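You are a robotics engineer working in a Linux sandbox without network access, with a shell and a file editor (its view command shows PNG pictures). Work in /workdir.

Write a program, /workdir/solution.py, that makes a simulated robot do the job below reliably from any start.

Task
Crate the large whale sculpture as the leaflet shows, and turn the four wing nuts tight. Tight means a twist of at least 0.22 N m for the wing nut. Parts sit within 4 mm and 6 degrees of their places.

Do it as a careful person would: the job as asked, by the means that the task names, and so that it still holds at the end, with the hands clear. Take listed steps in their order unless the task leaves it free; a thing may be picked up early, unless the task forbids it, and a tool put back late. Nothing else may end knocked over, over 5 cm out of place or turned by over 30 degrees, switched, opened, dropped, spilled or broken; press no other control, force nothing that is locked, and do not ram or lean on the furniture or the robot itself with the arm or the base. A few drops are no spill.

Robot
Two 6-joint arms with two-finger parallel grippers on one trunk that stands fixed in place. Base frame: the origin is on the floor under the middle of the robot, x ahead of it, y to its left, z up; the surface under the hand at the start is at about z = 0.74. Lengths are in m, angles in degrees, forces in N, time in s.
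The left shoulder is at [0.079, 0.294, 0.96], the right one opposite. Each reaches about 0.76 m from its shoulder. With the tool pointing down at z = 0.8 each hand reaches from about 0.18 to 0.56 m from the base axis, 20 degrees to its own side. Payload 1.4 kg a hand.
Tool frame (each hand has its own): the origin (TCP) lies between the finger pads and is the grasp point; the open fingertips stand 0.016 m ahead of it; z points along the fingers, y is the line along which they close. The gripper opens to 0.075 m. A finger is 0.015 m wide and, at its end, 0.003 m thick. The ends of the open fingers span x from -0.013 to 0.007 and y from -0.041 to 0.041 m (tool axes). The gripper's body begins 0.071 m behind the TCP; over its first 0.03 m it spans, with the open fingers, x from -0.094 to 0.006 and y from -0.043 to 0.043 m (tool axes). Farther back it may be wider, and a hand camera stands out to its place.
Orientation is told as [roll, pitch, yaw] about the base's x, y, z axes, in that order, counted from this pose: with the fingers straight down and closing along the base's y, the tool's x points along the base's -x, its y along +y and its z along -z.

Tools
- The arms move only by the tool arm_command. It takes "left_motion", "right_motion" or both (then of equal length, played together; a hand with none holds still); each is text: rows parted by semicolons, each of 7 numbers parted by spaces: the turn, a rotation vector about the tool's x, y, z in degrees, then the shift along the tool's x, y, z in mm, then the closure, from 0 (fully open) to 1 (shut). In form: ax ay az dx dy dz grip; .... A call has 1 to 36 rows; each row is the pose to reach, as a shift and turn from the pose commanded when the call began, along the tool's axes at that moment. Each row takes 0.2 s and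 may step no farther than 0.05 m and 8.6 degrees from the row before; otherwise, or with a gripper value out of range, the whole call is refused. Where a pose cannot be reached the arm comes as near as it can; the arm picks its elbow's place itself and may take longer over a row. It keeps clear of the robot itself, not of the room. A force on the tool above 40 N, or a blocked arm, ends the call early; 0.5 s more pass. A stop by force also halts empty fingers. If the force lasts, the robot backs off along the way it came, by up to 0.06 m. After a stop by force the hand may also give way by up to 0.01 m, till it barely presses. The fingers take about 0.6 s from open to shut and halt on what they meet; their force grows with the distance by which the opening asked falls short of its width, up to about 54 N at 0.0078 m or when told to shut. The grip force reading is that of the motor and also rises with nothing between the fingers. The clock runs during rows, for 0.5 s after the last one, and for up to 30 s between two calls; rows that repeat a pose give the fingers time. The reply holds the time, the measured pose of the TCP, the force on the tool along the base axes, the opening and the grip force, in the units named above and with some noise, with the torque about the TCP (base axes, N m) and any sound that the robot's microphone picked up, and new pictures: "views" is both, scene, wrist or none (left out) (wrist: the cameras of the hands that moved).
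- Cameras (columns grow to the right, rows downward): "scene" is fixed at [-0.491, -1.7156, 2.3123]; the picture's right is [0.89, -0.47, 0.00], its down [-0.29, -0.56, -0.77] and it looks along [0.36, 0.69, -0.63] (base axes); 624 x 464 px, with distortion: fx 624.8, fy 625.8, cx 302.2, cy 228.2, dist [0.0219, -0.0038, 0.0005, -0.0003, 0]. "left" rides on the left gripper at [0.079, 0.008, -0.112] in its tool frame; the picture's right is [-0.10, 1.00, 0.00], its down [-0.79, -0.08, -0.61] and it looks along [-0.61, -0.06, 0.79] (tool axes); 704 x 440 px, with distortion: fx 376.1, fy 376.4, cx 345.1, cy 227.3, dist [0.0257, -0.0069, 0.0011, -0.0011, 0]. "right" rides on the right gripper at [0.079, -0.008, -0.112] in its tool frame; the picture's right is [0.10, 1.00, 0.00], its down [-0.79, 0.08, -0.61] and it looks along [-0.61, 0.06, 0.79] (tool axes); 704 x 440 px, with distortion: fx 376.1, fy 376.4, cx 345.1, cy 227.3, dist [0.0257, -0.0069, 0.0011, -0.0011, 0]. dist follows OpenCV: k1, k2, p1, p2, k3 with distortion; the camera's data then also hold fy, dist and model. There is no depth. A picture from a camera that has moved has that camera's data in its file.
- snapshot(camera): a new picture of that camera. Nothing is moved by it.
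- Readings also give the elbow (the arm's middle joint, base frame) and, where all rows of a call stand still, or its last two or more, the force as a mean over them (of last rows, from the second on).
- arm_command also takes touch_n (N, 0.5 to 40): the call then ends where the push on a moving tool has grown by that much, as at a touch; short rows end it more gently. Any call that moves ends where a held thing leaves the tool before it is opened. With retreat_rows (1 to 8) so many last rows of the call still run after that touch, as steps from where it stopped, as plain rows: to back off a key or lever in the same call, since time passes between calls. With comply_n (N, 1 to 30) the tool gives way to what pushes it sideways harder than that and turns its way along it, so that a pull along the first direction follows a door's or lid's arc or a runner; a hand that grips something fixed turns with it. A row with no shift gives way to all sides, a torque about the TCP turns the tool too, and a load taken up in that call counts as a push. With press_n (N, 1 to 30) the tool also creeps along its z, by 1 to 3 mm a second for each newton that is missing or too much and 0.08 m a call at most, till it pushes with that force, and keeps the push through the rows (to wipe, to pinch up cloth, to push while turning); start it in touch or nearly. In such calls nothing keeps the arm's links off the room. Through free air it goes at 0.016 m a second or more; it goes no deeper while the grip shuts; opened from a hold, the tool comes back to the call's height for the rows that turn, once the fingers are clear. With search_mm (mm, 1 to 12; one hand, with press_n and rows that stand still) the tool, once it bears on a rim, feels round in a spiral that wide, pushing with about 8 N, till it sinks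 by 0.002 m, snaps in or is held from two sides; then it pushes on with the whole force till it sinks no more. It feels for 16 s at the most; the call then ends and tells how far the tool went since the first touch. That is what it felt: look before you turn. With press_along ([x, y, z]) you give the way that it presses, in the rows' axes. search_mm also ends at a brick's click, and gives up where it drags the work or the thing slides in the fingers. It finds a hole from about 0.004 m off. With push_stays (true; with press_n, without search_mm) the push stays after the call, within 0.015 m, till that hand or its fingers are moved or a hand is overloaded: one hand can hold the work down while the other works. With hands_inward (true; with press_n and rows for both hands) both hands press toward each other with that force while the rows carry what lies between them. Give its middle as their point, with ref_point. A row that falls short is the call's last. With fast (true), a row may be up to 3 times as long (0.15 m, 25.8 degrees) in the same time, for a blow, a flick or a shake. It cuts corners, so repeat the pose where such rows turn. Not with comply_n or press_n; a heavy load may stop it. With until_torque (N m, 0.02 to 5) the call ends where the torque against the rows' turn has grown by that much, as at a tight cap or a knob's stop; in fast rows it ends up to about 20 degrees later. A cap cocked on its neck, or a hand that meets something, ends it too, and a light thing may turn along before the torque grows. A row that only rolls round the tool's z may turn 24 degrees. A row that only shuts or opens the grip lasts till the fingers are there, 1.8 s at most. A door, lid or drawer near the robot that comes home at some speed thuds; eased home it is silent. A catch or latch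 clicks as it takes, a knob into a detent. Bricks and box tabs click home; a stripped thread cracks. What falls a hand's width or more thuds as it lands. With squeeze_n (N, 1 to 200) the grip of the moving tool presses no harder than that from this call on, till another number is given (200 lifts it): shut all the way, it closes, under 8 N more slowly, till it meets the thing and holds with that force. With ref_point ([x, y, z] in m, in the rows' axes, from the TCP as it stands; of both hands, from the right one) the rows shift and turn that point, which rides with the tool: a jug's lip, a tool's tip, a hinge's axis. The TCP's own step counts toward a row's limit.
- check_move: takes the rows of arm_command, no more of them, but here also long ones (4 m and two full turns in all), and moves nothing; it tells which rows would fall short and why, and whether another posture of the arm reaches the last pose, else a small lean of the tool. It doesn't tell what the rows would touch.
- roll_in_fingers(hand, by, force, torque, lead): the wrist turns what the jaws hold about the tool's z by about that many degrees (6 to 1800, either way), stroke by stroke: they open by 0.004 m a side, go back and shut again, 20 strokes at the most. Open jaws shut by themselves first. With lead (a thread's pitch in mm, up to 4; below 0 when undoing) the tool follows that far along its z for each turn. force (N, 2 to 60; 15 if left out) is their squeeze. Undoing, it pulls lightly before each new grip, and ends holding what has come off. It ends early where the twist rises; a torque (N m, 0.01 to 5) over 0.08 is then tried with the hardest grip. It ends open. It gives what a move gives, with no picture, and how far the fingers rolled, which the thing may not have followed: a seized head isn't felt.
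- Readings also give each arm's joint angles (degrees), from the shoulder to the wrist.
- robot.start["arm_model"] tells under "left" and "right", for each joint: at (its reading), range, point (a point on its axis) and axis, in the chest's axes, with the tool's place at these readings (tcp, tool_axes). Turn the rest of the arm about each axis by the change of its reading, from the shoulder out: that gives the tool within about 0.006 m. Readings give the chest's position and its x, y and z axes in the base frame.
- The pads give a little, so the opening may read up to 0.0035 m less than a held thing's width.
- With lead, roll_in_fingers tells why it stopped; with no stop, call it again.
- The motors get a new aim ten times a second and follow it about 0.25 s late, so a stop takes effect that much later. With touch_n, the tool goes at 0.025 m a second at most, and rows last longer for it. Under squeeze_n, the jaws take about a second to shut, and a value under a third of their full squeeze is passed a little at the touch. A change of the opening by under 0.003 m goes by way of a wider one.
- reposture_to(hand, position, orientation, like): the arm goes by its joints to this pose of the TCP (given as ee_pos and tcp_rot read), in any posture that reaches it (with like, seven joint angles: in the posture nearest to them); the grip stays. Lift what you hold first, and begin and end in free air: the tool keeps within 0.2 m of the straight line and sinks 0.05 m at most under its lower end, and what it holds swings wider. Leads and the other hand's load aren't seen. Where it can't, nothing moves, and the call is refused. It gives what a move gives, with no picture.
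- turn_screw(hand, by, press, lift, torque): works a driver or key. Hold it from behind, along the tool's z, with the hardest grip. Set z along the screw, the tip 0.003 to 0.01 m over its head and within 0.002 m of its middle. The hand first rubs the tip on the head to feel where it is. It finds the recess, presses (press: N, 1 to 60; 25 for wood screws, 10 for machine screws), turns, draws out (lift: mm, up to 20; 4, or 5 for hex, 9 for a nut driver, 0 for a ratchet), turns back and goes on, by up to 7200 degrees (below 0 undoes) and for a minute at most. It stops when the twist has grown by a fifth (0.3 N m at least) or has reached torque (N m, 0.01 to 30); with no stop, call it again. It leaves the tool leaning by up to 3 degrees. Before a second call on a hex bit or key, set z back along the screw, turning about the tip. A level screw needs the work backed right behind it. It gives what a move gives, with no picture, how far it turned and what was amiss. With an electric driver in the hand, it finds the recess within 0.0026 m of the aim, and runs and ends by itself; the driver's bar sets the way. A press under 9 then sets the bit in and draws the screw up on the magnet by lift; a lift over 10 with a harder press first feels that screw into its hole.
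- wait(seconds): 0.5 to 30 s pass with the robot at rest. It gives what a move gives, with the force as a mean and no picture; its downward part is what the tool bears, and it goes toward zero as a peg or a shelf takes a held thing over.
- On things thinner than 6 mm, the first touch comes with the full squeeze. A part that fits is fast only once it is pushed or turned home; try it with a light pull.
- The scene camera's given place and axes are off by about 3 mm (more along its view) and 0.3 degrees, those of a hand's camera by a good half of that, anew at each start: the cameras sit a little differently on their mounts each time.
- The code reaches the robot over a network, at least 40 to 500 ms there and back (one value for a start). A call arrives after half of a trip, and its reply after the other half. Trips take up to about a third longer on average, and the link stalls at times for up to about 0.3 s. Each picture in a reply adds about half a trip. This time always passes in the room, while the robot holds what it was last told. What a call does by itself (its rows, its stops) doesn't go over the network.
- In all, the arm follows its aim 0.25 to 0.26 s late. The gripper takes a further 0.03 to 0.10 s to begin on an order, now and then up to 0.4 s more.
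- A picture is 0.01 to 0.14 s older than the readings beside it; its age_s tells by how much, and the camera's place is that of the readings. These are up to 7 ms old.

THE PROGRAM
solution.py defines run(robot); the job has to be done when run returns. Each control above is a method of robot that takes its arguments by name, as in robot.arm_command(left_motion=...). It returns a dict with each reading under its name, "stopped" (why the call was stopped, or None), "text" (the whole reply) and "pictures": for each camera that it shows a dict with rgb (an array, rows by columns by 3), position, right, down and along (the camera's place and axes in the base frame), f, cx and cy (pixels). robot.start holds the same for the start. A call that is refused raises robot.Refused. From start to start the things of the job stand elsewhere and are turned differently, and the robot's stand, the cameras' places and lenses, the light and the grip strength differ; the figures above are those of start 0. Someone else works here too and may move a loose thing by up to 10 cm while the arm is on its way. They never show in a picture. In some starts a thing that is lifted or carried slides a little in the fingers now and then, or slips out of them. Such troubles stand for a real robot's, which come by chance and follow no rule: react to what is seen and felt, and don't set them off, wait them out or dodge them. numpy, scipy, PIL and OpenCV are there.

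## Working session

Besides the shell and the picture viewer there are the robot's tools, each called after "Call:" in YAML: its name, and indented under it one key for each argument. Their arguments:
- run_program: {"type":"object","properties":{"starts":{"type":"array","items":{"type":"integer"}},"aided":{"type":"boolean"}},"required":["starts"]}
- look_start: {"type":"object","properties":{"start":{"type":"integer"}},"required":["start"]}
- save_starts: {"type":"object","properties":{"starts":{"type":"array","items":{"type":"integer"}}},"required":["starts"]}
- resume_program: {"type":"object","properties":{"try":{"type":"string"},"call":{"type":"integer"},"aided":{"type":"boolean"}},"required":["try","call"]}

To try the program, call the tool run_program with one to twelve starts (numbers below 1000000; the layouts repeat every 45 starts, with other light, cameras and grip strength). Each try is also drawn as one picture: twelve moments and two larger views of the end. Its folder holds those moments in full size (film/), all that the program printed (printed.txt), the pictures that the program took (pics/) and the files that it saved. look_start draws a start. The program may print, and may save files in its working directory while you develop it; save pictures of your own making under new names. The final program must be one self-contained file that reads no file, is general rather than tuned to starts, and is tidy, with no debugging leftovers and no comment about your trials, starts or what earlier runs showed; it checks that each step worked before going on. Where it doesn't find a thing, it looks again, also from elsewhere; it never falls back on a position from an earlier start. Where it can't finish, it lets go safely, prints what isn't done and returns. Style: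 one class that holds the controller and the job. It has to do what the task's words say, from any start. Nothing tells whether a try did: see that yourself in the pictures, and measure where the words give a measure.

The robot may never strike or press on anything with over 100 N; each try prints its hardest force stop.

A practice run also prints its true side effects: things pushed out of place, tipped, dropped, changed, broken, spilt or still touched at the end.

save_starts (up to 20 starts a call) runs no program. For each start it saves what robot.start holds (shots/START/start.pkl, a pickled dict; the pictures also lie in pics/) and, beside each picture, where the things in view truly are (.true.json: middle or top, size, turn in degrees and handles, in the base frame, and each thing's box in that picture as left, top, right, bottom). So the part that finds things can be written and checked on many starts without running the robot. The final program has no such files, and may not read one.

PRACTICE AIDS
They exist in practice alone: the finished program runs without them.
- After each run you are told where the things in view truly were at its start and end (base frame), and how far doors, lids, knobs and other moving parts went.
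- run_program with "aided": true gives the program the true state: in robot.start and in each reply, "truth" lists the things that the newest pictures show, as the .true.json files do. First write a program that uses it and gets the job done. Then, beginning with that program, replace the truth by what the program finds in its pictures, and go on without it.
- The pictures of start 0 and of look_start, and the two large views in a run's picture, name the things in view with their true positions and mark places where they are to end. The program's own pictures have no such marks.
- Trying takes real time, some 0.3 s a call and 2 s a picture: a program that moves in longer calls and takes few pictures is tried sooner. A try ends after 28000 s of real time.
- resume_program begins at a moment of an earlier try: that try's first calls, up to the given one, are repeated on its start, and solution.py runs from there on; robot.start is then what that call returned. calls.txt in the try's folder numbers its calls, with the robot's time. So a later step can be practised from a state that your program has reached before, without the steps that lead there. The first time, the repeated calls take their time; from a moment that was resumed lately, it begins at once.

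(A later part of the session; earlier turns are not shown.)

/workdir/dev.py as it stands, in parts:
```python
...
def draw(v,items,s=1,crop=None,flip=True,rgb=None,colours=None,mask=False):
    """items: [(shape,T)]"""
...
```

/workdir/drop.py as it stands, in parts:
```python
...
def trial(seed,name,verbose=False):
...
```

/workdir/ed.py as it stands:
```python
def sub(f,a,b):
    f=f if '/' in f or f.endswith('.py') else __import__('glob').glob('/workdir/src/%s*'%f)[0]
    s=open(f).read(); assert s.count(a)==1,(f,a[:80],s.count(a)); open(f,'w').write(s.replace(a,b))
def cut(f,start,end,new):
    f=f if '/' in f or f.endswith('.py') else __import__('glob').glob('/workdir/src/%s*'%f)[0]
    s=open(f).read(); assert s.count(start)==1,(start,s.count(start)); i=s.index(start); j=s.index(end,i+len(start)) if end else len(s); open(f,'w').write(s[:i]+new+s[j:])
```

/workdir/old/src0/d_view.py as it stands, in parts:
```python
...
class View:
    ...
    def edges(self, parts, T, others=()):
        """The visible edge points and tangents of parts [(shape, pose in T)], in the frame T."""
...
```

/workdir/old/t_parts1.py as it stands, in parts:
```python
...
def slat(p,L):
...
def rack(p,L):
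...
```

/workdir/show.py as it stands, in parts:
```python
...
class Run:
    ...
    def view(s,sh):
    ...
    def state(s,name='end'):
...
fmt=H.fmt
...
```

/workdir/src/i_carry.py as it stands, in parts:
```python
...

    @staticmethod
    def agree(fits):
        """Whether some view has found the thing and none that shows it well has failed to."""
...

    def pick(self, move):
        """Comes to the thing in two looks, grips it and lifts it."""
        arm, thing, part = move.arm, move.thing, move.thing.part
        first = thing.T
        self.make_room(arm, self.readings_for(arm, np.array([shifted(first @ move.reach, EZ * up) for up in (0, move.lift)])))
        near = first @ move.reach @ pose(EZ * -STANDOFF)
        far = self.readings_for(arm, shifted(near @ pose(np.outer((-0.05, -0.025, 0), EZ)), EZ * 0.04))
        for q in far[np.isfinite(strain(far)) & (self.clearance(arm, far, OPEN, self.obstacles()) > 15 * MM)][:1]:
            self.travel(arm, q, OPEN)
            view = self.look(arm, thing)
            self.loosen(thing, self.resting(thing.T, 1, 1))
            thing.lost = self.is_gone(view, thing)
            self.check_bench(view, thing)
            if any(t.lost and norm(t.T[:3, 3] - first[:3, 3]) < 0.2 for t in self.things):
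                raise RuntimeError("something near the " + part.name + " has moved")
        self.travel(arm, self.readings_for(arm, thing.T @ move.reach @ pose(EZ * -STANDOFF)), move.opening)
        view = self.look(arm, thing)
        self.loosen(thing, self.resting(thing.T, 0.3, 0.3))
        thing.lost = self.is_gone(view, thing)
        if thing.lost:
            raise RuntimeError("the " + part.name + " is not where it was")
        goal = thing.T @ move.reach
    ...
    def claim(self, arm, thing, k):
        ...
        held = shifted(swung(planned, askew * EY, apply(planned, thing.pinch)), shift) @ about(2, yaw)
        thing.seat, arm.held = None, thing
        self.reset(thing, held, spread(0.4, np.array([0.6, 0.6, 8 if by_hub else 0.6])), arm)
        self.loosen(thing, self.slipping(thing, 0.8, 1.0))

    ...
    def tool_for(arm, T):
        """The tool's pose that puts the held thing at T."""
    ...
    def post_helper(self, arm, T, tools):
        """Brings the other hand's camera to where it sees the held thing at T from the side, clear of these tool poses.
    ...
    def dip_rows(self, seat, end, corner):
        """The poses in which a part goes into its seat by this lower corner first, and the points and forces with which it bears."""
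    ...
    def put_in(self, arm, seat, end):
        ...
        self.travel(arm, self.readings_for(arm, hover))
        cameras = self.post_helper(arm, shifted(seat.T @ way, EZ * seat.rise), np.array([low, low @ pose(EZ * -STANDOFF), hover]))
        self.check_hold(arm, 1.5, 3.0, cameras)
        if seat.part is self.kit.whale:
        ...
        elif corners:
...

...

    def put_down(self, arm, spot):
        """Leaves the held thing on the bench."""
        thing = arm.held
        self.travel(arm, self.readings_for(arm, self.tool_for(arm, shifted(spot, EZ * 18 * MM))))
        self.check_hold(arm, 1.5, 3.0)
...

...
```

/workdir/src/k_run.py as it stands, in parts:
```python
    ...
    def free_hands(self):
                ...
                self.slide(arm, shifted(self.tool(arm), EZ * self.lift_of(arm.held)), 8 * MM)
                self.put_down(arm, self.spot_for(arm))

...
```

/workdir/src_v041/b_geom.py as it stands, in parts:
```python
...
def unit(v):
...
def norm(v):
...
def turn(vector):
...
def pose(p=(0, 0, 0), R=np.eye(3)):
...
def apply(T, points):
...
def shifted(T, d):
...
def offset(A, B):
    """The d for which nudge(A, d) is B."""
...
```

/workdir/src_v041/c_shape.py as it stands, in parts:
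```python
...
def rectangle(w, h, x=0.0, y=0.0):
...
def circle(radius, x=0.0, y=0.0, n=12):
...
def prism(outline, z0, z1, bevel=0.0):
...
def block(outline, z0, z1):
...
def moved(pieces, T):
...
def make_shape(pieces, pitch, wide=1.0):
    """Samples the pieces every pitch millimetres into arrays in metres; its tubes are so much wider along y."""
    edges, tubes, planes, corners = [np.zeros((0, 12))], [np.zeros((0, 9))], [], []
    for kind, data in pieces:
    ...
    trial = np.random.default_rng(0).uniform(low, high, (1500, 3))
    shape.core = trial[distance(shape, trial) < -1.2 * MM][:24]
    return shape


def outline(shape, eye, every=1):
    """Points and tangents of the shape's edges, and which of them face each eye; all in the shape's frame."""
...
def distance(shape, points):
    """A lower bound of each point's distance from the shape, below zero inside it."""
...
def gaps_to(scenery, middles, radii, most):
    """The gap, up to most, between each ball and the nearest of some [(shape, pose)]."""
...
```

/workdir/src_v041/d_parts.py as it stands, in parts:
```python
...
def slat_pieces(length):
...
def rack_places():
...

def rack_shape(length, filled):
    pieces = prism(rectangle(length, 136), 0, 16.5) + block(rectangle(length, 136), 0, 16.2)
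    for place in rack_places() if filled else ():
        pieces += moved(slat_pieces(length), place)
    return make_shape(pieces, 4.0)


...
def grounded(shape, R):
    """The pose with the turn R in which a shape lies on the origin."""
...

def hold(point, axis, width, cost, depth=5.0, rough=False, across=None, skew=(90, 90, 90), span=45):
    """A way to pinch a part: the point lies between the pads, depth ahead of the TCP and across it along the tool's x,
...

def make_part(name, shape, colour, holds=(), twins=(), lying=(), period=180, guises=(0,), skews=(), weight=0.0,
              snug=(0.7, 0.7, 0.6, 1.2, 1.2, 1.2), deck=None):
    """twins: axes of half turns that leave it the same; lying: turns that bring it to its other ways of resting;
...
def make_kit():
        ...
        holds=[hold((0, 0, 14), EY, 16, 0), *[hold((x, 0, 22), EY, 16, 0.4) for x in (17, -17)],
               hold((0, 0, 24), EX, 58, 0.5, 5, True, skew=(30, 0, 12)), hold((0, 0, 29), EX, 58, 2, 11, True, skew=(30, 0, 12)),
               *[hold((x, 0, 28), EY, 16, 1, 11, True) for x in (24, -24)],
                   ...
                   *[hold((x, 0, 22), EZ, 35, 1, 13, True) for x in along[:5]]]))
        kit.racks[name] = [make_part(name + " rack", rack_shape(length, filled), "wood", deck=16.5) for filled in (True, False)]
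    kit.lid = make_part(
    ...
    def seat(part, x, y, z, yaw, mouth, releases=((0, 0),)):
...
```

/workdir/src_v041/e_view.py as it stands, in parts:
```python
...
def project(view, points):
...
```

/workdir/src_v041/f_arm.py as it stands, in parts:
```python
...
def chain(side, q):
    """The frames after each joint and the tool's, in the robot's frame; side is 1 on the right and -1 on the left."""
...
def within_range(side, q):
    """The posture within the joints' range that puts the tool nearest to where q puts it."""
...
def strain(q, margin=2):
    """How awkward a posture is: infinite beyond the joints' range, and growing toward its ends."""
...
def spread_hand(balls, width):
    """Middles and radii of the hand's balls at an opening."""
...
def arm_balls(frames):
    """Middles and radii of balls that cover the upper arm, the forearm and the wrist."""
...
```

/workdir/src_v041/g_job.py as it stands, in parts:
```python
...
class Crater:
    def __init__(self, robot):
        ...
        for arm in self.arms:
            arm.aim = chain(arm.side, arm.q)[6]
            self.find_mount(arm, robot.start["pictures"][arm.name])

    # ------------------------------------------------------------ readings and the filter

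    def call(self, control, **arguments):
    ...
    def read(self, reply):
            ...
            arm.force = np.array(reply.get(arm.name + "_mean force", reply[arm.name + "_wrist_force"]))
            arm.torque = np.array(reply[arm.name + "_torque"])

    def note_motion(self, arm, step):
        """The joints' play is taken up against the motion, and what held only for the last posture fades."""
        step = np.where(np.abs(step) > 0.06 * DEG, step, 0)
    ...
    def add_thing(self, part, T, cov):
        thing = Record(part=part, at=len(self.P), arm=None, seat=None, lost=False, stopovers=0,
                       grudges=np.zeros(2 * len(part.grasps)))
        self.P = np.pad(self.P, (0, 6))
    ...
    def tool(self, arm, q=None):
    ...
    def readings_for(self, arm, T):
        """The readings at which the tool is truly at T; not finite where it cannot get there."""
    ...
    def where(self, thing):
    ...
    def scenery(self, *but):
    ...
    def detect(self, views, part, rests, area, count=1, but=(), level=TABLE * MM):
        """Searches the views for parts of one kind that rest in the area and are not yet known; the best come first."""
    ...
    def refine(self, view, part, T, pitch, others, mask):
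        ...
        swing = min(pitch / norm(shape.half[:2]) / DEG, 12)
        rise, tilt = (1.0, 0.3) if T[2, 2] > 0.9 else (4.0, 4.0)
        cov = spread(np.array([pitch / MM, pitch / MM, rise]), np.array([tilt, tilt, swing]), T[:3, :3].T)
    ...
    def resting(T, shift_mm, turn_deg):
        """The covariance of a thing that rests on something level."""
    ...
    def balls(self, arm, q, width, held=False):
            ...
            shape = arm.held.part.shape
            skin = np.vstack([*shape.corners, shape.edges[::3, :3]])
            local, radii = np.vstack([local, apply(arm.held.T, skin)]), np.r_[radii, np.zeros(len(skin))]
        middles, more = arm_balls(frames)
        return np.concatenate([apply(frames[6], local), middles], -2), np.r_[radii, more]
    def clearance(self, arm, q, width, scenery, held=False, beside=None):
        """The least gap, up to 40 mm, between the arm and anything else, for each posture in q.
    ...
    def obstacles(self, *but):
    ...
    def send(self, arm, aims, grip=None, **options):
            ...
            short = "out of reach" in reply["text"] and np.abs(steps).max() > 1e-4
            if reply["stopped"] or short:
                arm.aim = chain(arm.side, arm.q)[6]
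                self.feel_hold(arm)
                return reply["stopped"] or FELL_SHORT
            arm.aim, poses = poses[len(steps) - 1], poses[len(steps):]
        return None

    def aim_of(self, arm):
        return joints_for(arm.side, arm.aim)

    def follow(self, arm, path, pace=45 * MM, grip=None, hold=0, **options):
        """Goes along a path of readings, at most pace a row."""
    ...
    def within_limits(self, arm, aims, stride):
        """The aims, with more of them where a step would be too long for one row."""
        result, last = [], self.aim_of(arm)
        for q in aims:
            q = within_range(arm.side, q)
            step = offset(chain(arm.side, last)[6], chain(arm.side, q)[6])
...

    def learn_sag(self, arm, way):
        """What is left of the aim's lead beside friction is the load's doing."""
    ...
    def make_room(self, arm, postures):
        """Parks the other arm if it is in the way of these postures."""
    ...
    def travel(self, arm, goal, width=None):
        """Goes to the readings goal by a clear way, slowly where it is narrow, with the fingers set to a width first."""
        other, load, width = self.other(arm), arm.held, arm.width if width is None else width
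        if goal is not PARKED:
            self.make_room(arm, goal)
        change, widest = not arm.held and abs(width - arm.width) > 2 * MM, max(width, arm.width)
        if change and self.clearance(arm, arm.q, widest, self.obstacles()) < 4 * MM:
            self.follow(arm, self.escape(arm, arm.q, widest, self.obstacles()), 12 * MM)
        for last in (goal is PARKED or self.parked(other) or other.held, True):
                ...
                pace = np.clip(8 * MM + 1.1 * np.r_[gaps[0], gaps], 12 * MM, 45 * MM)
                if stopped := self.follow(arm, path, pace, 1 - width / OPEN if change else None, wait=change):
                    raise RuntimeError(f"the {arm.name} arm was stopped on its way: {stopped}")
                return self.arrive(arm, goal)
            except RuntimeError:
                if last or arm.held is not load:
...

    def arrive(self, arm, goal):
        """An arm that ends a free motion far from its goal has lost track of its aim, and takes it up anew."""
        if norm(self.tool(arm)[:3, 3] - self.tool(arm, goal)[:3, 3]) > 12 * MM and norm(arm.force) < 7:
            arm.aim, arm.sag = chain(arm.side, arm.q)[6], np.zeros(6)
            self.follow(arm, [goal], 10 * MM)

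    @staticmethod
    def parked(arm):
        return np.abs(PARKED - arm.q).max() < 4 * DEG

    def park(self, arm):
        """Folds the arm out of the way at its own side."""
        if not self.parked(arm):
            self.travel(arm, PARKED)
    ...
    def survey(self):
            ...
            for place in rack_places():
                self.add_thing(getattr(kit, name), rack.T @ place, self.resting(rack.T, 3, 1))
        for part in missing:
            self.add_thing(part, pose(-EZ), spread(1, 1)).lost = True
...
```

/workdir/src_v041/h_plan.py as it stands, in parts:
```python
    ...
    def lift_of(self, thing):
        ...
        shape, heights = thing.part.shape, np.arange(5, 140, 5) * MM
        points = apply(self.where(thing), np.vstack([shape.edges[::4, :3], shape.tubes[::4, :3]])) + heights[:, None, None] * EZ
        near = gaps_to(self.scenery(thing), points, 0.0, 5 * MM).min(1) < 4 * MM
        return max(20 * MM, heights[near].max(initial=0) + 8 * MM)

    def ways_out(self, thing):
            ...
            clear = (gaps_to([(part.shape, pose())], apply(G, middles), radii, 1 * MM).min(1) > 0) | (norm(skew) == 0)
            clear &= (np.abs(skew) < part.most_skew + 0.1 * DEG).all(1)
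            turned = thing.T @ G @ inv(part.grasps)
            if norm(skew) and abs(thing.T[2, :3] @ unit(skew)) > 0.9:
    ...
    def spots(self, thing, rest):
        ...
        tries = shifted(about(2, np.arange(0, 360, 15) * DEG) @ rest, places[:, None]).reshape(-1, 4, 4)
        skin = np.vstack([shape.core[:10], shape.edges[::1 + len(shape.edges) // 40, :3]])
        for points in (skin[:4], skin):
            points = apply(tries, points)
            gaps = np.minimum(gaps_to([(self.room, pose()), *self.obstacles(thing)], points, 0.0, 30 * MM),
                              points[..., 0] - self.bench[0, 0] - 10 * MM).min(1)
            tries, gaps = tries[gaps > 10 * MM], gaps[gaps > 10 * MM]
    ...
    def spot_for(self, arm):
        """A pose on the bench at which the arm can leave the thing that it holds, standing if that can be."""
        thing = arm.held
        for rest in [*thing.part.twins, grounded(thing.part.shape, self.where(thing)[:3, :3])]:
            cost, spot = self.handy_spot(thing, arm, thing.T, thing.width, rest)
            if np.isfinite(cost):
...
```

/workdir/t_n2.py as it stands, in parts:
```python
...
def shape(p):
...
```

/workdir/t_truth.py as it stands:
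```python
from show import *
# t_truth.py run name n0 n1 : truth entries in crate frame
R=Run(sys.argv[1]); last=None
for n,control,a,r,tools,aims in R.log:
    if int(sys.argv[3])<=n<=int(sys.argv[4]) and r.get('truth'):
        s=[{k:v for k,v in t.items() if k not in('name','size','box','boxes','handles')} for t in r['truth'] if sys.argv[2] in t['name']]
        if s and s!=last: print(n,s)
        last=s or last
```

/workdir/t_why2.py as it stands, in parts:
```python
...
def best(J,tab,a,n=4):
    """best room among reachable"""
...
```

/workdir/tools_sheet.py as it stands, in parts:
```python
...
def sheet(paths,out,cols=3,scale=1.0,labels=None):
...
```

```bash
cd /workdir && cat > e5.py <<'E'
from ed import *
# --- skin with the round bodies
sub('c_','''    shape.core = trial[distance(shape, trial) < -1.2 * MM][:24]
''','''    shape.core = trial[distance(shape, trial) < -1.2 * MM][:24]
    points, balls = np.vstack([*corners, shape.edges[::3, :3]]), shape.tubes[::3]
    shape.skin = np.vstack([points, balls[:, :3]])
    shape.radii = np.r_[np.zeros(len(points)), np.minimum(balls[:, 3], balls[:, 2] - low[2])]
''')
sub('c_','''    """Samples the pieces every pitch millimetres into arrays in metres; its tubes are so much wider along y."""''',
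'''    """Samples the pieces every pitch millimetres into arrays in metres; its tubes are so much wider along y.
    core holds some points within the shape, and skin the middles of balls that mark its extent."""''')
sub('g_','''            skin = np.vstack([*shape.corners, shape.edges[::3, :3]])
            local, radii = np.vstack([local, apply(arm.held.T, skin)]), np.r_[radii, np.zeros(len(skin))]
''','''            local, radii = np.vstack([local, apply(arm.held.T, shape.skin)]), np.r_[radii, shape.radii]
''')
sub('h_','''        points = apply(self.where(thing), np.vstack([shape.edges[::4, :3], shape.tubes[::4, :3]])) + heights[:, None, None] * EZ
        near = gaps_to(self.scenery(thing), points, 0.0, 5 * MM).min(1) < 4 * MM
''','''        points = apply(self.where(thing), shape.skin) + heights[:, None, None] * EZ
        near = gaps_to(self.scenery(thing), points, shape.radii, 5 * MM).min(1) < 4 * MM
''')
sub('h_','''        skin = np.vstack([shape.core[:10], shape.edges[::1 + len(shape.edges) // 40, :3]])
        for points in (skin[:4], skin):
            points = apply(tries, points)
            gaps = np.minimum(gaps_to([(self.room, pose()), *self.obstacles(thing)], points, 0.0, 30 * MM),
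''','''        some = slice(0, None, 1 + len(shape.skin) // 70)
        for points, radii in ((shape.core[:4], 0.0), (shape.skin[some], shape.radii[some])):
            points = apply(tries, points)
            gaps = np.minimum(gaps_to([(self.room, pose()), *self.obstacles(thing)], points, radii, 30 * MM),
''')
# --- aim after a short call
sub('g_','''            if reply["stopped"] or short:
                arm.aim = chain(arm.side, arm.q)[6]
''','''            if reply["stopped"] or short:
                if not reply["stopped"]:
                    self.take_up_aim(arm)
                arm.aim = chain(arm.side, arm.q)[6]
''')
sub('g_','''    def aim_of(self, arm):
''','''    def take_up_aim(self, arm):
        """Makes the pose that the arm has reached the one from which its next rows count."""
        with suppress(self.robot.Refused):
            self.call("reposture_to", hand=arm.name, **arm.posture)
            arm.aim, arm.sag = chain(arm.side, arm.q)[6], np.zeros(6)

    def aim_of(self, arm):
''')
sub('g_','''        with suppress(self.robot.Refused):
            self.call("reposture_to", hand=arm.name, **arm.posture)
            arm.aim, arm.sag = chain(arm.side, arm.q)[6], np.zeros(6)
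''','''        arm.aim, arm.sag = chain(arm.side, arm.q)[6], np.zeros(6)
        with suppress(self.robot.Refused):
            self.call("reposture_to", hand=arm.name, **arm.posture)
''')
sub('g_','''                if not reply["stopped"]:
                    self.take_up_aim(arm)
                arm.aim = chain(arm.side, arm.q)[6]
''','''                arm.aim = chain(arm.side, arm.q)[6]
                if not reply["stopped"]:
                    self.take_up_aim(arm)
''')
sub('g_','''            arm.torque = np.array(reply[arm.name + "_torque"])
''','''            arm.torque = np.array(reply[arm.name + "_torque"])
            arm.posture = {key: [float(value) for value in reply[arm.name + reading]] for key, reading in
                           (("position", "_ee_pos"), ("orientation", "_tcp_rot"), ("like", "_joint angles"))}
''')
cut('g_','''        result, last = [], self.aim_of(arm)
''','''    def learn_sag''','''        result = [self.aim_of(arm)]
        for q in aims:
            q, count = within_range(arm.side, q), 0
            for count in range(1, 99):
                between = np.linspace(result[-1], q, count + 1)
                poses = chain(arm.side, between)[6]
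                if (norm(offset(poses[:-1], poses[1:]).reshape(-1, 2, 3)) < np.array([48 * MM, 8.3 * DEG]) * stride).all():
                    break
            result += list(between[1:])
        return result[1:]

''')
sub('g_','q, count = within_range(arm.side, q), 0','q = within_range(arm.side, q)')
cut('g_','''    def arrive(self, arm, goal):''','''    @staticmethod
    def parked''','''    def arrive(self, arm, goal):
        """Tells whether a free motion has ended near its goal; if it has not, the arm takes up its aim anew and tries once more."""
        def miss():
            return norm(self.tool(arm)[:3, 3] - self.tool(arm, goal)[:3, 3])

        if miss() > 12 * MM:
            blocked = norm(arm.force) > 7
            self.take_up_aim(arm)
            if not blocked:
                self.follow(arm, [goal], 10 * MM)
        return miss() < 20 * MM

''')
sub('g_','''                if stopped := self.follow(arm, path, pace, 1 - width / OPEN if change else None, wait=change):
                    raise RuntimeError(f"the {arm.name} arm was stopped on its way: {stopped}")
                return self.arrive(arm, goal)
''','''                stopped = self.follow(arm, path, pace, 1 - width / OPEN if change else None, wait=change)
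                if not stopped and self.arrive(arm, goal):
                    return
                raise RuntimeError(f"the {arm.name} arm was stopped on its way: {stopped or FELL_SHORT}")
''')
sub('g_','''        if goal is not PARKED:
            self.make_room(arm, goal)
''','''        if goal is not PARKED:
            if self.clearance(arm, goal, width, self.obstacles(), True, PARKED) < -6 * MM:
                raise RuntimeError(f"there is no room for the {arm.name} arm where it is to go")
            self.make_room(arm, goal)
''')
# --- skews about the closing axis
sub('h_','''            clear &= (np.abs(skew) < part.most_skew + 0.1 * DEG).all(1)
''','''            clear &= (np.abs(skew) < part.most_skew + 0.1 * DEG).all(1) & (np.abs(part.grasps[:, :3, 1] @ skew) < 12.5 * DEG)
''')
sub('d_','hold((0, 0, 24), EX, 58, 0.5, 5, True, skew=(30, 0, 12)), hold((0, 0, 29), EX, 58, 2, 11, True, skew=(30, 0, 12)),','hold((0, 0, 24), EX, 58, 0.5, 5, True, skew=(0, 0, 12)), hold((0, 0, 29), EX, 58, 2, 11, True, skew=(0, 0, 12)),')
sub('h_','''        for rest in [*thing.part.twins, grounded(thing.part.shape, self.where(thing)[:3, :3])]:
''','''        rests = [rest @ twin for rest in thing.part.rests for twin in thing.part.twins]
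        for rest in [*rests, grounded(thing.part.shape, self.where(thing)[:3, :3])]:
''')
sub('i_','''        """Leaves the held thing on the bench."""
        thing = arm.held
''','''        """Leaves the held thing on the bench: at this spot, if the way that it sits in the fingers allows that."""
        thing = arm.held
        if spot is None or not self.can_reach(arm, self.tool_for(arm, spot)):
            spot = self.spot_for(arm)
''')
sub('i_','''    def put_down(self, arm, spot):''','''    def can_reach(self, arm, tool):
        q = self.readings_for(arm, tool)
        return np.isfinite(strain(q, -2)) and self.clearance(arm, q, arm.width, self.obstacles(), beside=PARKED) > -2 * MM

    def put_down(self, arm, spot=None):''')
sub('k_','self.put_down(arm, self.spot_for(arm))','self.put_down(arm)')
# --- the approach begins clear of the thing
sub('i_','''        self.travel(arm, self.readings_for(arm, thing.T @ move.reach @ pose(EZ * -STANDOFF)), move.opening)
''','''        self.travel(arm, self.approach(arm, thing.T @ move.reach, move.opening), move.opening)
''')
sub('i_','''    def pick(self, move):''','''    def approach(self, arm, goal, width):
        """The readings from which to come to a grasp: back along the fingers, and higher if that is not yet in the open."""
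        rises = np.arange(0, 31, 5) * MM
        postures = self.readings_for(arm, shifted(goal @ pose(EZ * -STANDOFF), np.outer(rises, EZ)))
        gaps = self.clearance(arm, postures, width, self.obstacles(), beside=PARKED)
        usable = np.cumprod(np.isfinite(strain(postures, 0)) & (gaps > gaps[0] - 2 * MM) | (rises == 0))
        return postures[(usable * (1 + np.minimum(gaps, 10 * MM) - 0.05 * rises)).argmax()]

    def pick(self, move):''')
E
python e5.py && sed -n '/def pick/,/def claim/p' src/i_carry.py | head -30; sed -n 435,450p runs/041_start127/trace.txt | cut -c1-170
```

```text
    def pick(self, move):
        """Comes to the thing in two looks, grips it and lifts it."""
        arm, thing, part = move.arm, move.thing, move.thing.part
        first = thing.T
        self.make_room(arm, self.readings_for(arm, np.array([shifted(first @ move.reach, EZ * up) for up in (0, move.lift)])))
        near = first @ move.reach @ pose(EZ * -STANDOFF)
        far = self.readings_for(arm, shifted(near @ pose(np.outer((-0.05, -0.025, 0), EZ)), EZ * 0.04))
        for q in far[np.isfinite(strain(far)) & (self.clearance(arm, far, OPEN, self.obstacles()) > 15 * MM)][:1]:
            self.travel(arm, q, OPEN)
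            view = self.look(arm, thing)
            self.loosen(thing, self.resting(thing.T, 1, 1))
            thing.lost = self.is_gone(view, thing)
            self.check_bench(view, thing)
            if any(t.lost and norm(t.T[:3, 3] - first[:3, 3]) < 0.2 for t in self.things):
                raise RuntimeError("something near the " + part.name + " has moved")
        self.travel(arm, self.approach(arm, thing.T @ move.reach, move.opening), move.opening)
        view = self.look(arm, thing)
        self.loosen(thing, self.resting(thing.T, 0.3, 0.3))
        thing.lost = self.is_gone(view, thing)
        if thing.lost:
            raise RuntimeError("the " + part.name + " is not where it was")
        goal = thing.T @ move.reach
        self.settle(arm, goal @ pose(EZ * -STANDOFF), 2.5 * MM, tries=1)
        if self.slide(arm, goal, 10 * MM) not in (None, FELL_SHORT) or self.settle(arm, goal, 0.8 * MM, tries=2) > 5 * MM:
            self.slide(arm, goal @ pose(EZ * -STANDOFF))
            thing.lost = True
            raise RuntimeError("the hand met something on its way to the " + part.name)
        seen = inv(self.tool(arm)) @ thing.T
        self.set_opening(arm, 0.0)
        if arm.width < 0.75 * part.widths[move.grasp] - 2 * MM:
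[299 677]   track right base ok share 0.81 seen 31 sur 1 [ 0.01  0.07 -0.03 -0.01 -0.03  0.04]
[299 677]   track right post ok share 0.81 seen 167 sur 1 [ 0.01 -0.15  0.15 -0.02 -0.03  0.15]
[299 677]   track right post ok share 0.90 seen 151 sur 1 [-0.12  0.08 -0.07  0.06  0.09  0.26]
[300 679]   track left base ok share 0.92 seen 39 sur 0 [ 0.25 -0.21  0.13 -0.04 -0.03  0.04]
[300 679]   track left post ok share 0.93 seen 14 sur 0 [ 0.07  0.05 -0.05 -0.01  0.03 -0.05]
[300 679]   track left post ok share 0.95 seen 46 sur 1 [-0.08  0.26 -0.02  0.01  0.02 -0.08]
[300 679]   track right short slat ok share 0.94 seen 115 sur 1 [ 0.25 -0.02 -0.48  0.01  0.15 -0.01]
[300 679]   track left short slat ok share 0.77 seen 47 sur 2 [-0.02 -0.17 -0.1  -0.25 -0.23 -0.06]
[301 683] SHORT ['left hand out of reach, approached as far as the arm can: row 18 (row 18: the arm would meet the other arm; short by 0.006 m and 1.0 degrees)']
[301 683] TROUBLE RuntimeError('the left arm was stopped with the short slat') dip
[302 684]   track left base ok share 0.91 seen 61 sur 3 [ 0.72 -0.52  0.31 -0.16 -0.06 -0.01]
[302 684]   track left post ok share 0.96 seen 36 sur 2 [-0.09  0.43 -0.02  0.    0.03 -0.04]
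[302 684]   track left post ok share 0.68 seen 31 sur 2 [ 0.07  0.23 -0.02 -0.08  0.05  0.04]
[302 684]   track left short slat ok share 0.82 seen 44 sur 1 [ 0.46  0.    0.68 -0.1  -0.75  0.14]
[306 692]   track left short slat ok share 0.92 seen 47 sur 0 [ 0.69 -0.01 -0.09  0.03 -0.24  0.03]
[307 695] down [ 2.  -5.6  1.2] [-0.7 -0.3 -0.2] F [-1.  0.  1.] w 7.2
```

```bash
cd /workdir && cat > q.py <<'E'
from show import *
import sim,glob
for name in ['041_start127','041_start129','041_start130','041_start131','041_start132','041_start160','040_start117']:
    R=Run(name,sim.KIT); J=R.state('survey'); out=[]
    for n,c,a,r,tools,aims in R.log:
        qs=[np.radians(np.delete(r[s+'_joint angles'],2)) for s in('left','right')]
        B=[]
        for arm,q in zip(J.arms,qs):
            fr=chain(arm.side,q); l,rad=spread_hand(arm.balls,0.02); m,mr=arm_balls(fr)
            B.append((np.vstack([apply(fr[6],l),m]),np.r_[rad,mr]))
        D=cdist(B[0][0],B[1][0])-B[0][1][:,None]-B[1][1]
        i,j=np.unravel_index(D.argmin(),D.shape)
        out.append((round(D.min()/MM),n,int(i-len(D)),int(j-len(D))))
    print(name,sorted(out)[:4],[o for o in sorted(out) if max(o[2:])>-12][:6], [o for o in out if 299<=o[1]<=301] if '127' in name else '')
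E
python q.py
```

```text
041_start127 [(-2, 301, -1, -36), (-2, 302, -1, -36), (1, 405, -111, -93), (2, 406, -111, -93)] [(-2, 301, -1, -36), (-2, 302, -1, -36), (3, 303, -1, -23), (5, 300, -1, -23), (6, 298, -1, -23), (6, 299, -1, -23)] [(6, 299, -1, -23), (5, 300, -1, -23), (-2, 301, -1, -36)]
041_start129 [(6, 307, -74, -110), (7, 308, -74, -110), (7, 309, -84, -103), (11, 410, -46, -110)] [(45, 211, -20, -1), (45, 212, -20, -1), (45, 213, -20, -1), (46, 210, -20, -1), (47, 208, -20, -1), (47, 209, -20, -1)] 
041_start130 [(1, 305, -111, -93), (1, 306, -111, -81), (2, 304, -111, -81), (2, 307, -111, -81)] [(28, 602, -37, -3), (29, 579, -37, -3), (29, 595, -37, -3), (29, 598, -37, -3), (29, 605, -37, -3), (30, 582, -37, -3)] 
041_start131 [(18, 431, -1, -45), (18, 432, -1, -45), (23, 430, -1, -93), (24, 429, -1, -93)] [(18, 431, -1, -45), (18, 432, -1, -45), (23, 430, -1, -93), (24, 429, -1, -93), (26, 427, -1, -103), (26, 428, -1, -103)] 
041_start132 [(28, 521, -3, -11), (30, 308, -1, -47), (30, 309, -1, -47), (30, 310, -1, -47)] [(28, 521, -3, -11), (30, 308, -1, -47), (30, 309, -1, -47), (30, 310, -1, -47), (31, 519, -3, -11), (32, 520, -3, -11)] 
041_start160 [(7, 474, -110, -80), (8, 353, -110, -92), (9, 354, -110, -92), (9, 355, -111, -93)] [(47, 700, -1, -12), (47, 701, -1, -12), (51, 42, -36, -1), (51, 43, -36, -1), (54, 39, -36, -1), (54, 40, -36, -1)] 
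040_start117 [(71, 68, -37, -1), (71, 69, -37, -1), (73, 65, -37, -1), (73, 66, -37, -1)] [(71, 68, -37, -1), (71, 69, -37, -1), (73, 65, -37, -1), (73, 66, -37, -1), (73, 67, -37, -1), (73, 70, -20, -1)] 
```

```bash
cd /workdir && ls runs/041_start127/ck*; sed -n 405,434p runs/041_start127/trace.txt | grep -v "track" | cut -c1-170; cat > q.py <<'E'
from show import *
import sim,glob
R=Run('041_start127',sim.KIT)
fs=sorted([f.split('/')[-1] for f in glob.glob(R.dir+'/ck_*.pkl')],key=lambda f:int(f.split('_')[-1][:-4]))
J=R.state([f for f in fs if int(f.split('_')[-1][:-4])>=301][0])
for n,c,a,r,tools,aims in R.log:
    if 288<=n<=301:
        qs=[np.radians(np.delete(r[s+'_joint angles'],2)) for s in('left','right')]
        J.left.held=None
        print(n,[k for k in a if 'motion' in k],J.clearance(J.left,qs[0],0.01,[],beside=qs[1])/MM,qs[0]/DEG,qs[1]/DEG)
print(J.x[:42].reshape(7,6)/DEG,J.x[42:].reshape(7,6)/DEG, J.x[30:33],J.x[72:75])
E
python q.py
```

```text
runs/041_start127/ck_crad_47.pkl
runs/041_start127/ck_crad_75.pkl
runs/041_start127/ck_end_511.pkl
runs/041_start127/ck_long_256.pkl
runs/041_start127/ck_long_279.pkl
runs/041_start127/ck_long_455.pkl
runs/041_start127/ck_long_457.pkl
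runs/041_start127/ck_long_484.pkl
runs/041_start127/ck_post_153.pkl
runs/041_start127/ck_post_181.pkl
runs/041_start127/ck_post_208.pkl
runs/041_start127/ck_post_232.pkl
runs/041_start127/ck_shor_301.pkl
runs/041_start127/ck_shor_319.pkl
runs/041_start127/ck_shor_334.pkl
runs/041_start127/ck_shor_348.pkl
runs/041_start127/ck_shor_357.pkl
runs/041_start127/ck_shor_386.pkl
runs/041_start127/ck_shor_432.pkl
runs/041_start127/ck_shor_495.pkl
runs/041_start127/ck_shor_505.pkl
runs/041_start127/ck_shor_510.pkl
runs/041_start127/ck_survey_27.pkl
runs/041_start127/ck_whal_106.pkl
runs/041_start127/ck_whal_130.pkl
[279 630] MOVE short slat (-24.0 416.5 -20.8|0.4 -0.1 30.5) l24/24:0.7 pinch [ 0.  0. 30.] to (0.0 118.0 0.0|0.0 0.0 0.0)
[283 641] settle 1.40 in 0
[285 644] settle 0.47 in 1
[286 645] grip w 7.2
[294 669] felt [-1.9 -2.5  1. ] [-1.9 -3.   1. ] F [-2.  2.  6.] w 7.2
[296 671] dip (1, 1) [-2.4 -3.1  0.2] [-2.4 -3.2  1. ] F [-2.  2.  6.] w 7.2
288 ['left_motion'] 40.0 [  2.4  17.2 129.9  15.6 102.4  28.9] [ 36.   26.5 105.   44.4  80.2 -54.1]
289 ['right_motion'] 40.0 [  2.3  17.2 129.9  15.6 102.4  28.9] [ -7.6 -22.  106.3  78.   90.3   0.2]
290 ['left_motion'] 39.25879955291748 [36.7 29.3 84.8 46.4 91.5 37.8] [ -7.7 -22.  106.3  78.   90.3   0.2]
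291 ['right_motion'] 39.25879955291748 [36.7 29.3 84.8 46.4 91.5 37.7] [  9.8  12.8  97.5  55.3  43.5 -69.5]
292 ['right_motion'] 39.25879955291748 [36.7 29.3 84.8 46.4 91.5 37.8] [  9.8  12.8  97.5  55.4  43.5 -69.5]
293 ['left_motion'] 39.25868034362793 [36.7 29.3 84.7 46.4 91.5 37.8] [  9.8  12.8  97.5  55.4  43.5 -69.5]
294 ['left_motion'] 32.298826242992256 [ 42.3  32.9  82.6  47.5 103.9  38.2] [  9.8  12.8  97.5  55.3  43.5 -69.6]
295 ['right_motion'] 32.298826242992256 [ 42.3  32.9  82.6  47.5 103.9  38.2] [  9.8  12.8  97.5  55.3  43.5 -69.6]
296 ['left_motion'] 32.29882838489161 [ 42.3  32.9  82.6  47.5 104.   38.2] [  9.8  12.8  97.5  55.3  43.5 -69.6]
297 ['left_motion'] 35.08039474487305 [ 42.2  32.2  82.2  48.7 103.9  38.2] [  9.8  12.8  97.5  55.3  43.5 -69.6]
298 ['left_motion'] -8.675305442521719 [ 44.7  46.8  55.   73.2 110.6  38.7] [  9.8  12.8  97.5  55.3  43.5 -69.6]
299 ['right_motion'] -8.675305442521719 [ 44.7  46.8  55.   73.2 110.6  38.7] [  9.8  12.8  97.5  55.3  43.5 -69.6]
300 ['left_motion'] -9.167088255318363 [ 44.7  46.8  55.   73.2 110.6  38.7] [  9.9  12.8  97.5  55.3  43.5 -69.6]
301 ['left_motion'] -15.802136743239224 [ 45.2  46.   60.9  66.8 112.3  38.1] [  9.9  12.8  97.5  55.3  43.5 -69.6]
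[[  0.11  -0.16   0.52  -2.91   0.44   1.38]
 [ -0.02   0.    -0.     0.01  -0.03   0.  ]
 [  0.11   0.03   0.01  -0.01  -0.05   0.01]
 [  0.     0.03   0.     0.2    0.38   0.3 ]
 [  0.    -0.     0.     0.09   0.15   0.05]
 [-23.91   6.53 -43.82   0.03  -0.49   0.04]
 [ -0.02  -0.05   0.17   0.02   0.    -0.02]] [[ -0.67   0.29   0.48  -1.79  -1.87   0.1 ]
 [ -0.01   0.01   0.    -0.01   0.03   0.02]
 [  0.09   0.01   0.01  -0.     0.04  -0.03]
 [  0.     0.06  -0.01   0.49   0.65   0.37]
 [  0.     0.     0.     0.03   0.     0.17]
 [-23.8    6.38 -43.82  -0.2   -1.23  -0.07]
 [ -0.     0.    -0.14   0.28  -0.01   0.01]] [-0.42  0.11 -0.76] [-0.42  0.11 -0.76]
```

```bash
cd /workdir && cat > e6.py <<'E'
from ed import *
sub('i_','''        cameras = self.post_helper(arm, shifted(seat.T @ way, EZ * seat.rise), np.array([low, low @ pose(EZ * -STANDOFF), hover]))
''','''        leaning = [self.tool_for(arm, self.dip_rows(seat, end, corner)[0][1]) for corner in corners or ()]
        tools = np.array([low, low @ pose(EZ * -STANDOFF), *leaning, hover])
        cameras = self.post_helper(arm, shifted(seat.T @ way, EZ * seat.rise), tools)
''')
sub('d_','''def rack_shape(length, filled):
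    pieces = prism(rectangle(length, 136), 0, 16.5) + block(rectangle(length, 136), 0, 16.2)
    for place in rack_places() if filled else ():
        pieces += moved(slat_pieces(length), place)
    return make_shape(pieces, 4.0)
''','''def rack_shape(length, places):
    """A rack with slats at these places."""
    pieces = prism(rectangle(length, 136), 0, 16.5) + block(rectangle(length, 136), 0, 16.2)
    for place in places:
        pieces += moved(slat_pieces(length), place)
    return make_shape(pieces, 4.0)
''')
sub('d_','''[make_part(name + " rack", rack_shape(length, filled), "wood", deck=16.5) for filled in (True, False)]''',
'''[make_part(name + " rack", rack_shape(length, places), "wood", deck=16.5) for places in (rack_places(), ())]''')
sub('d_','''def hold(point, axis''','''def leaning(part):
    """Poses in which a part may rest that has come down on something else."""
    step = np.clip(14 * MM / norm(part.shape.half), 7 * DEG, 12 * DEG)
    return [grounded(part.shape, turn(unit([*axis, 0]) * k * step) @ rest[:3, :3])
            for rest in part.rests[:3] for k in (1, 2, 3) for axis in circle(1, n=2 + 4 * k)]


def hold(point, axis''')
sub('i_','''        leaning = [self.tool_for(arm, self.dip_rows(seat, end, corner)[0][1]) for corner in corners or ()]
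        tools = np.array([low, low @ pose(EZ * -STANDOFF), *leaning, hover])
''','''        tipped = [self.tool_for(arm, self.dip_rows(seat, end, corner)[0][1]) for corner in corners or ()]
        tools = np.array([low, low @ pose(EZ * -STANDOFF), *tipped, hover])
''')
sub('g_','if T[2, 2] > 0.9 else (4.0, 4.0)','if T[2, 2] > 0.999 else (4.0, 4.0)')
sub('g_','''seat=None, lost=False, stopovers=0,
''','''seat=None, rack=None, lost=False, stopovers=0,
''')
sub('g_','''                self.add_thing(getattr(kit, name), rack.T @ place, self.resting(rack.T, 3, 1))
''','''                slat = self.add_thing(getattr(kit, name), rack.T @ place, self.resting(rack.T, 3, 1))
                slat.rack, slat.place = rack, place
''')
sub('i_','''        thing.seat, arm.held = None, thing
''','''        thing.seat, thing.rack, arm.held = None, None, thing
''')
E
python e6.py; grep -n "detect cradle\|TROUBLE\|detect whale" runs/041_start134/trace.txt runs/041_start170/trace.txt | cut -c1-140 | tail -52; ls runs/041_start134/ck*; python t_truth.py 041_start134 "foam cradle" 100 200 | tail -2;  python t_truth.py 041_start170 "whale" 136 200 | tail -1
```

```text
runs/041_start134/trace.txt:144:[127 352] detect cradle 16.7s
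runs/041_start134/trace.txt:145:[127 352] detect cradle 0.6s
runs/041_start134/trace.txt:146:[127 352] detect cradle 0.3s
runs/041_start134/trace.txt:147:[127 352] detect cradle 4.1s
runs/041_start134/trace.txt:151:[139 409] detect cradle 7.4s
runs/041_start134/trace.txt:152:[139 409] detect cradle 5.8s
runs/041_start134/trace.txt:153:[139 409] detect cradle 0.1s
runs/041_start134/trace.txt:154:[139 409] detect cradle 0.1s
runs/041_start134/trace.txt:155:[139 409] detect cradle 2.9s
runs/041_start134/trace.txt:156:[139 409] detect cradle 28.2s
runs/041_start134/trace.txt:157:[139 409] detect cradle 18.8s
runs/041_start134/trace.txt:158:[139 409] detect cradle 0.8s
runs/041_start134/trace.txt:159:[139 409] detect cradle 0.4s
runs/041_start134/trace.txt:160:[139 409] detect cradle 5.8s
runs/041_start134/trace.txt:161:[139 409] TROUBLE LookupError('a cradle cannot be found') advance
runs/041_start170/trace.txt:16:[27 67] detect whale 0.9s 
runs/041_start170/trace.txt:23:[27 67] detect cradle 1.7s 
runs/041_start170/trace.txt:128:[141 451] detect whale 0.6s
runs/041_start170/trace.txt:129:[141 451] detect whale 0.2s
runs/041_start170/trace.txt:130:[141 451] detect whale 0.7s
runs/041_start170/trace.txt:131:[141 451] detect whale 0.2s
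runs/041_start170/trace.txt:136:[149 467] detect whale 1.6s
runs/041_start170/trace.txt:137:[149 467] detect whale 0.8s
runs/041_start170/trace.txt:138:[149 467] detect whale 1.5s
runs/041_start170/trace.txt:139:[149 467] detect whale 1.1s
runs/041_start170/trace.txt:143:[157 493] detect whale 3.0s
runs/041_start170/trace.txt:144:[157 493] detect whale 1.6s
runs/041_start170/trace.txt:145:[157 493] detect whale 0.1s
runs/041_start170/trace.txt:146:[157 493] detect whale 3.4s
runs/041_start170/trace.txt:147:[157 493] detect whale 1.6s
runs/041_start170/trace.txt:148:[157 493] detect whale 0.1s
runs/041_start170/trace.txt:153:[169 535] detect whale 5.0s
runs/041_start170/trace.txt:154:[169 535] detect whale 2.8s
runs/041_start170/trace.txt:155:[169 535] detect whale 0.2s
runs/041_start170/trace.txt:156:[169 535] detect whale 0.2s
runs/041_start170/trace.txt:157:[169 535] detect whale 0.2s
runs/041_start170/trace.txt:158:[169 535] detect whale 4.2s
runs/041_start170/trace.txt:159:[169 535] detect whale 2.7s
runs/041_start170/trace.txt:160:[169 535] detect whale 0.2s
runs/041_start170/trace.txt:161:[169 535] detect whale 0.1s
runs/041_start170/trace.txt:162:[169 535] detect whale 0.2s
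runs/041_start170/trace.txt:168:[181 578] detect whale 5.0s
runs/041_start170/trace.txt:169:[181 578] detect whale 5.4s
runs/041_start170/trace.txt:170:[181 578] detect whale 0.2s
runs/041_start170/trace.txt:171:[181 578] detect whale 0.2s
runs/041_start170/trace.txt:172:[181 578] detect whale 0.3s
runs/041_start170/trace.txt:173:[181 578] detect whale 6.3s
runs/041_start170/trace.txt:174:[181 578] detect whale 5.0s
runs/041_start170/trace.txt:175:[181 578] detect whale 0.3s
runs/041_start170/trace.txt:176:[181 578] detect whale 0.3s
runs/041_start170/trace.txt:177:[181 578] detect whale 0.3s
runs/041_start170/trace.txt:178:[181 578] TROUBLE LookupError('a whale cannot be found') advance
runs/041_start134/ck_crad_139.pkl
runs/041_start134/ck_crad_44.pkl
runs/041_start134/ck_crad_81.pkl
runs/041_start134/ck_crad_91.pkl
runs/041_start134/ck_end_140.pkl
runs/041_start134/ck_survey_27.pkl
100 [{'centre': [0.376, 0.011, 0.759], 'yaw': -91.0, 'tilt': 90, 'foot_top_z': [0.74, 0.778]}, {'centre': [0.508, -0.126, 0.779], 'yaw': -180.0, 'tilt': 0, 'foot_top_z': [0.761, 0.797]}]
137 [{'centre': [0.396, -0.278, 0.773], 'yaw': -168.0, 'tilt': 17, 'foot_top_z': [0.726, 0.82]}]
```

```bash
cd /workdir && cat > q.py <<'E'
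from show import *
import sim,glob
for name,pn,ns in (('041_start134','cradle',range(92,108)),('041_start170','whale',range(137,150))):
    R=Run(name,sim.KIT); J=R.state('end'); part=getattr(J.kit,pn)
    views=[R.view(s) for s in R.shots if s['n'] in ns]
    for v in views: v.arm=J.left if v.sh['arm']=='left' else J.right
    print(name,[v.sh['n'] for v in views])
    was=[T for p,T in [s for s in R.shots if s['n']<min(ns)][-1]['things'] if p is part]
    print([fmt(T) for T in was])
    w=min(was,key=lambda T:T[2,3] if pn=='whale' else T[0,3])
    for reach in (0.1,):
        t=time.process_time()
        area=np.clip(w[:2,3]+[[-reach],[reach]],*J.bench)
        F=J.detect(views,part,leaning(part),area)
        print('%.1fs'%(time.process_time()-t),[(fmt(f.T),round(f.share,2),round(f.merit)) for f in F])
    if F:
        for v in views: v.items=[(part.shape,F[0].T)]
        sheet([draw(v,v.items,1,None,rgb=v.rgb) for v in views],'/workdir/tmp/%s.png'%pn,3,0.7,[v.sh['n'] for v in views])
E
python q.py
```

```text
041_start134 [93, 95, 97, 99, 102, 105]
['(0.0 -63.9 -4.3|-0.2 0.5 0.3)', '(196.2 54.6 -5.3|-20.0 -3.9 19.3)']
4.7s []
041_start170 [139, 141, 143, 145, 147, 149]
['(-122.3 -136.5 -25.7|0.0 0.0 150.0)']
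15.8s []
```

```bash
cd /workdir && cat > q.py <<'E'
from show import *
import sim,glob
for name,pn,ns,c in (('041_start134','cradle',range(92,116),(-0.132,0.073)),('041_start170','whale',range(137,150),(-0.11,-0.11))):
    R=Run(name,sim.KIT); J=R.state('end'); part=getattr(J.kit,pn)
    views=[R.view(s) for s in R.shots if s['n'] in ns]
    for v in views: v.arm=J.left if v.sh['arm']=='left' else J.right
    print(name,[v.sh['n'] for v in views])
    t=time.process_time()
    area=np.array(c)+[[-0.05],[0.05]]
    r0=J.rate
    def rate(*a):
        f=r0(*a); print('   ',fmt(f.T),round(f.share,2),round(f.merit)); rate.best=max(rate.best,(f.merit,f.T),key=lambda x:x[0]); return f
    rate.best=(-99,None); J.rate=rate
    F=J.detect(views,part,leaning(part),area)
    print('%.1fs'%(time.process_time()-t),[(fmt(f.T),round(f.share,2),round(f.merit)) for f in F])
    T=rate.best[1]
    ims=[]
    for v in views:
        u=project(v,apply(T,part.shape.middle)).astype(int)
        if 0<u[0]<704 and 0<u[1]<440:
            x0=int(np.clip(u[0]-110,0,704-220)); y0=int(np.clip(u[1]-90,0,440-180))
            ims.append(draw(v,[(part.shape,T)],2,(x0,y0,x0+220,y0+180),rgb=v.rgb))
    sheet(ims,'/workdir/tmp/%s.png'%pn,3,1.0,list(range(len(ims))))
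E
python q.py
```

```text
041_start134 [93, 95, 97, 99, 102, 105, 108, 111, 113, 115]
    (-115.2 72.9 -3.6|92.7 -22.3 -90.8) 0.9 215
28.9s [('(-115.2 72.9 -3.6|92.7 -22.3 -90.8)', np.float64(0.9), 215)]
041_start170 [139, 141, 143, 145, 147, 149]
    (-105.0 -115.6 -23.1|1.5 9.6 -169.0) 0.67 66
    (-110.6 -113.2 -3.3|-3.9 21.1 -167.9) 0.54 -58
    (-114.7 -116.4 9.5|168.6 3.4 -163.5) 0.47 -78
    (-110.5 -110.8 14.5|-160.7 5.8 -171.0) 0.58 -15
    (-116.3 -114.3 27.2|-174.3 17.6 -169.2) 0.57 -34
    (-109.0 -117.9 -28.6|4.1 -11.7 -172.2) 0.66 32
    (-107.7 -119.2 -12.8|15.0 12.2 -168.3) 0.61 6
    (-120.7 -124.4 26.3|158.3 23.3 -166.8) 0.59 -13
    (-105.4 -127.0 27.8|149.7 3.5 -177.5) 0.42 -159
    (-116.2 -112.3 3.5|-15.8 5.0 -166.4) 0.46 -128
13.4s []
```

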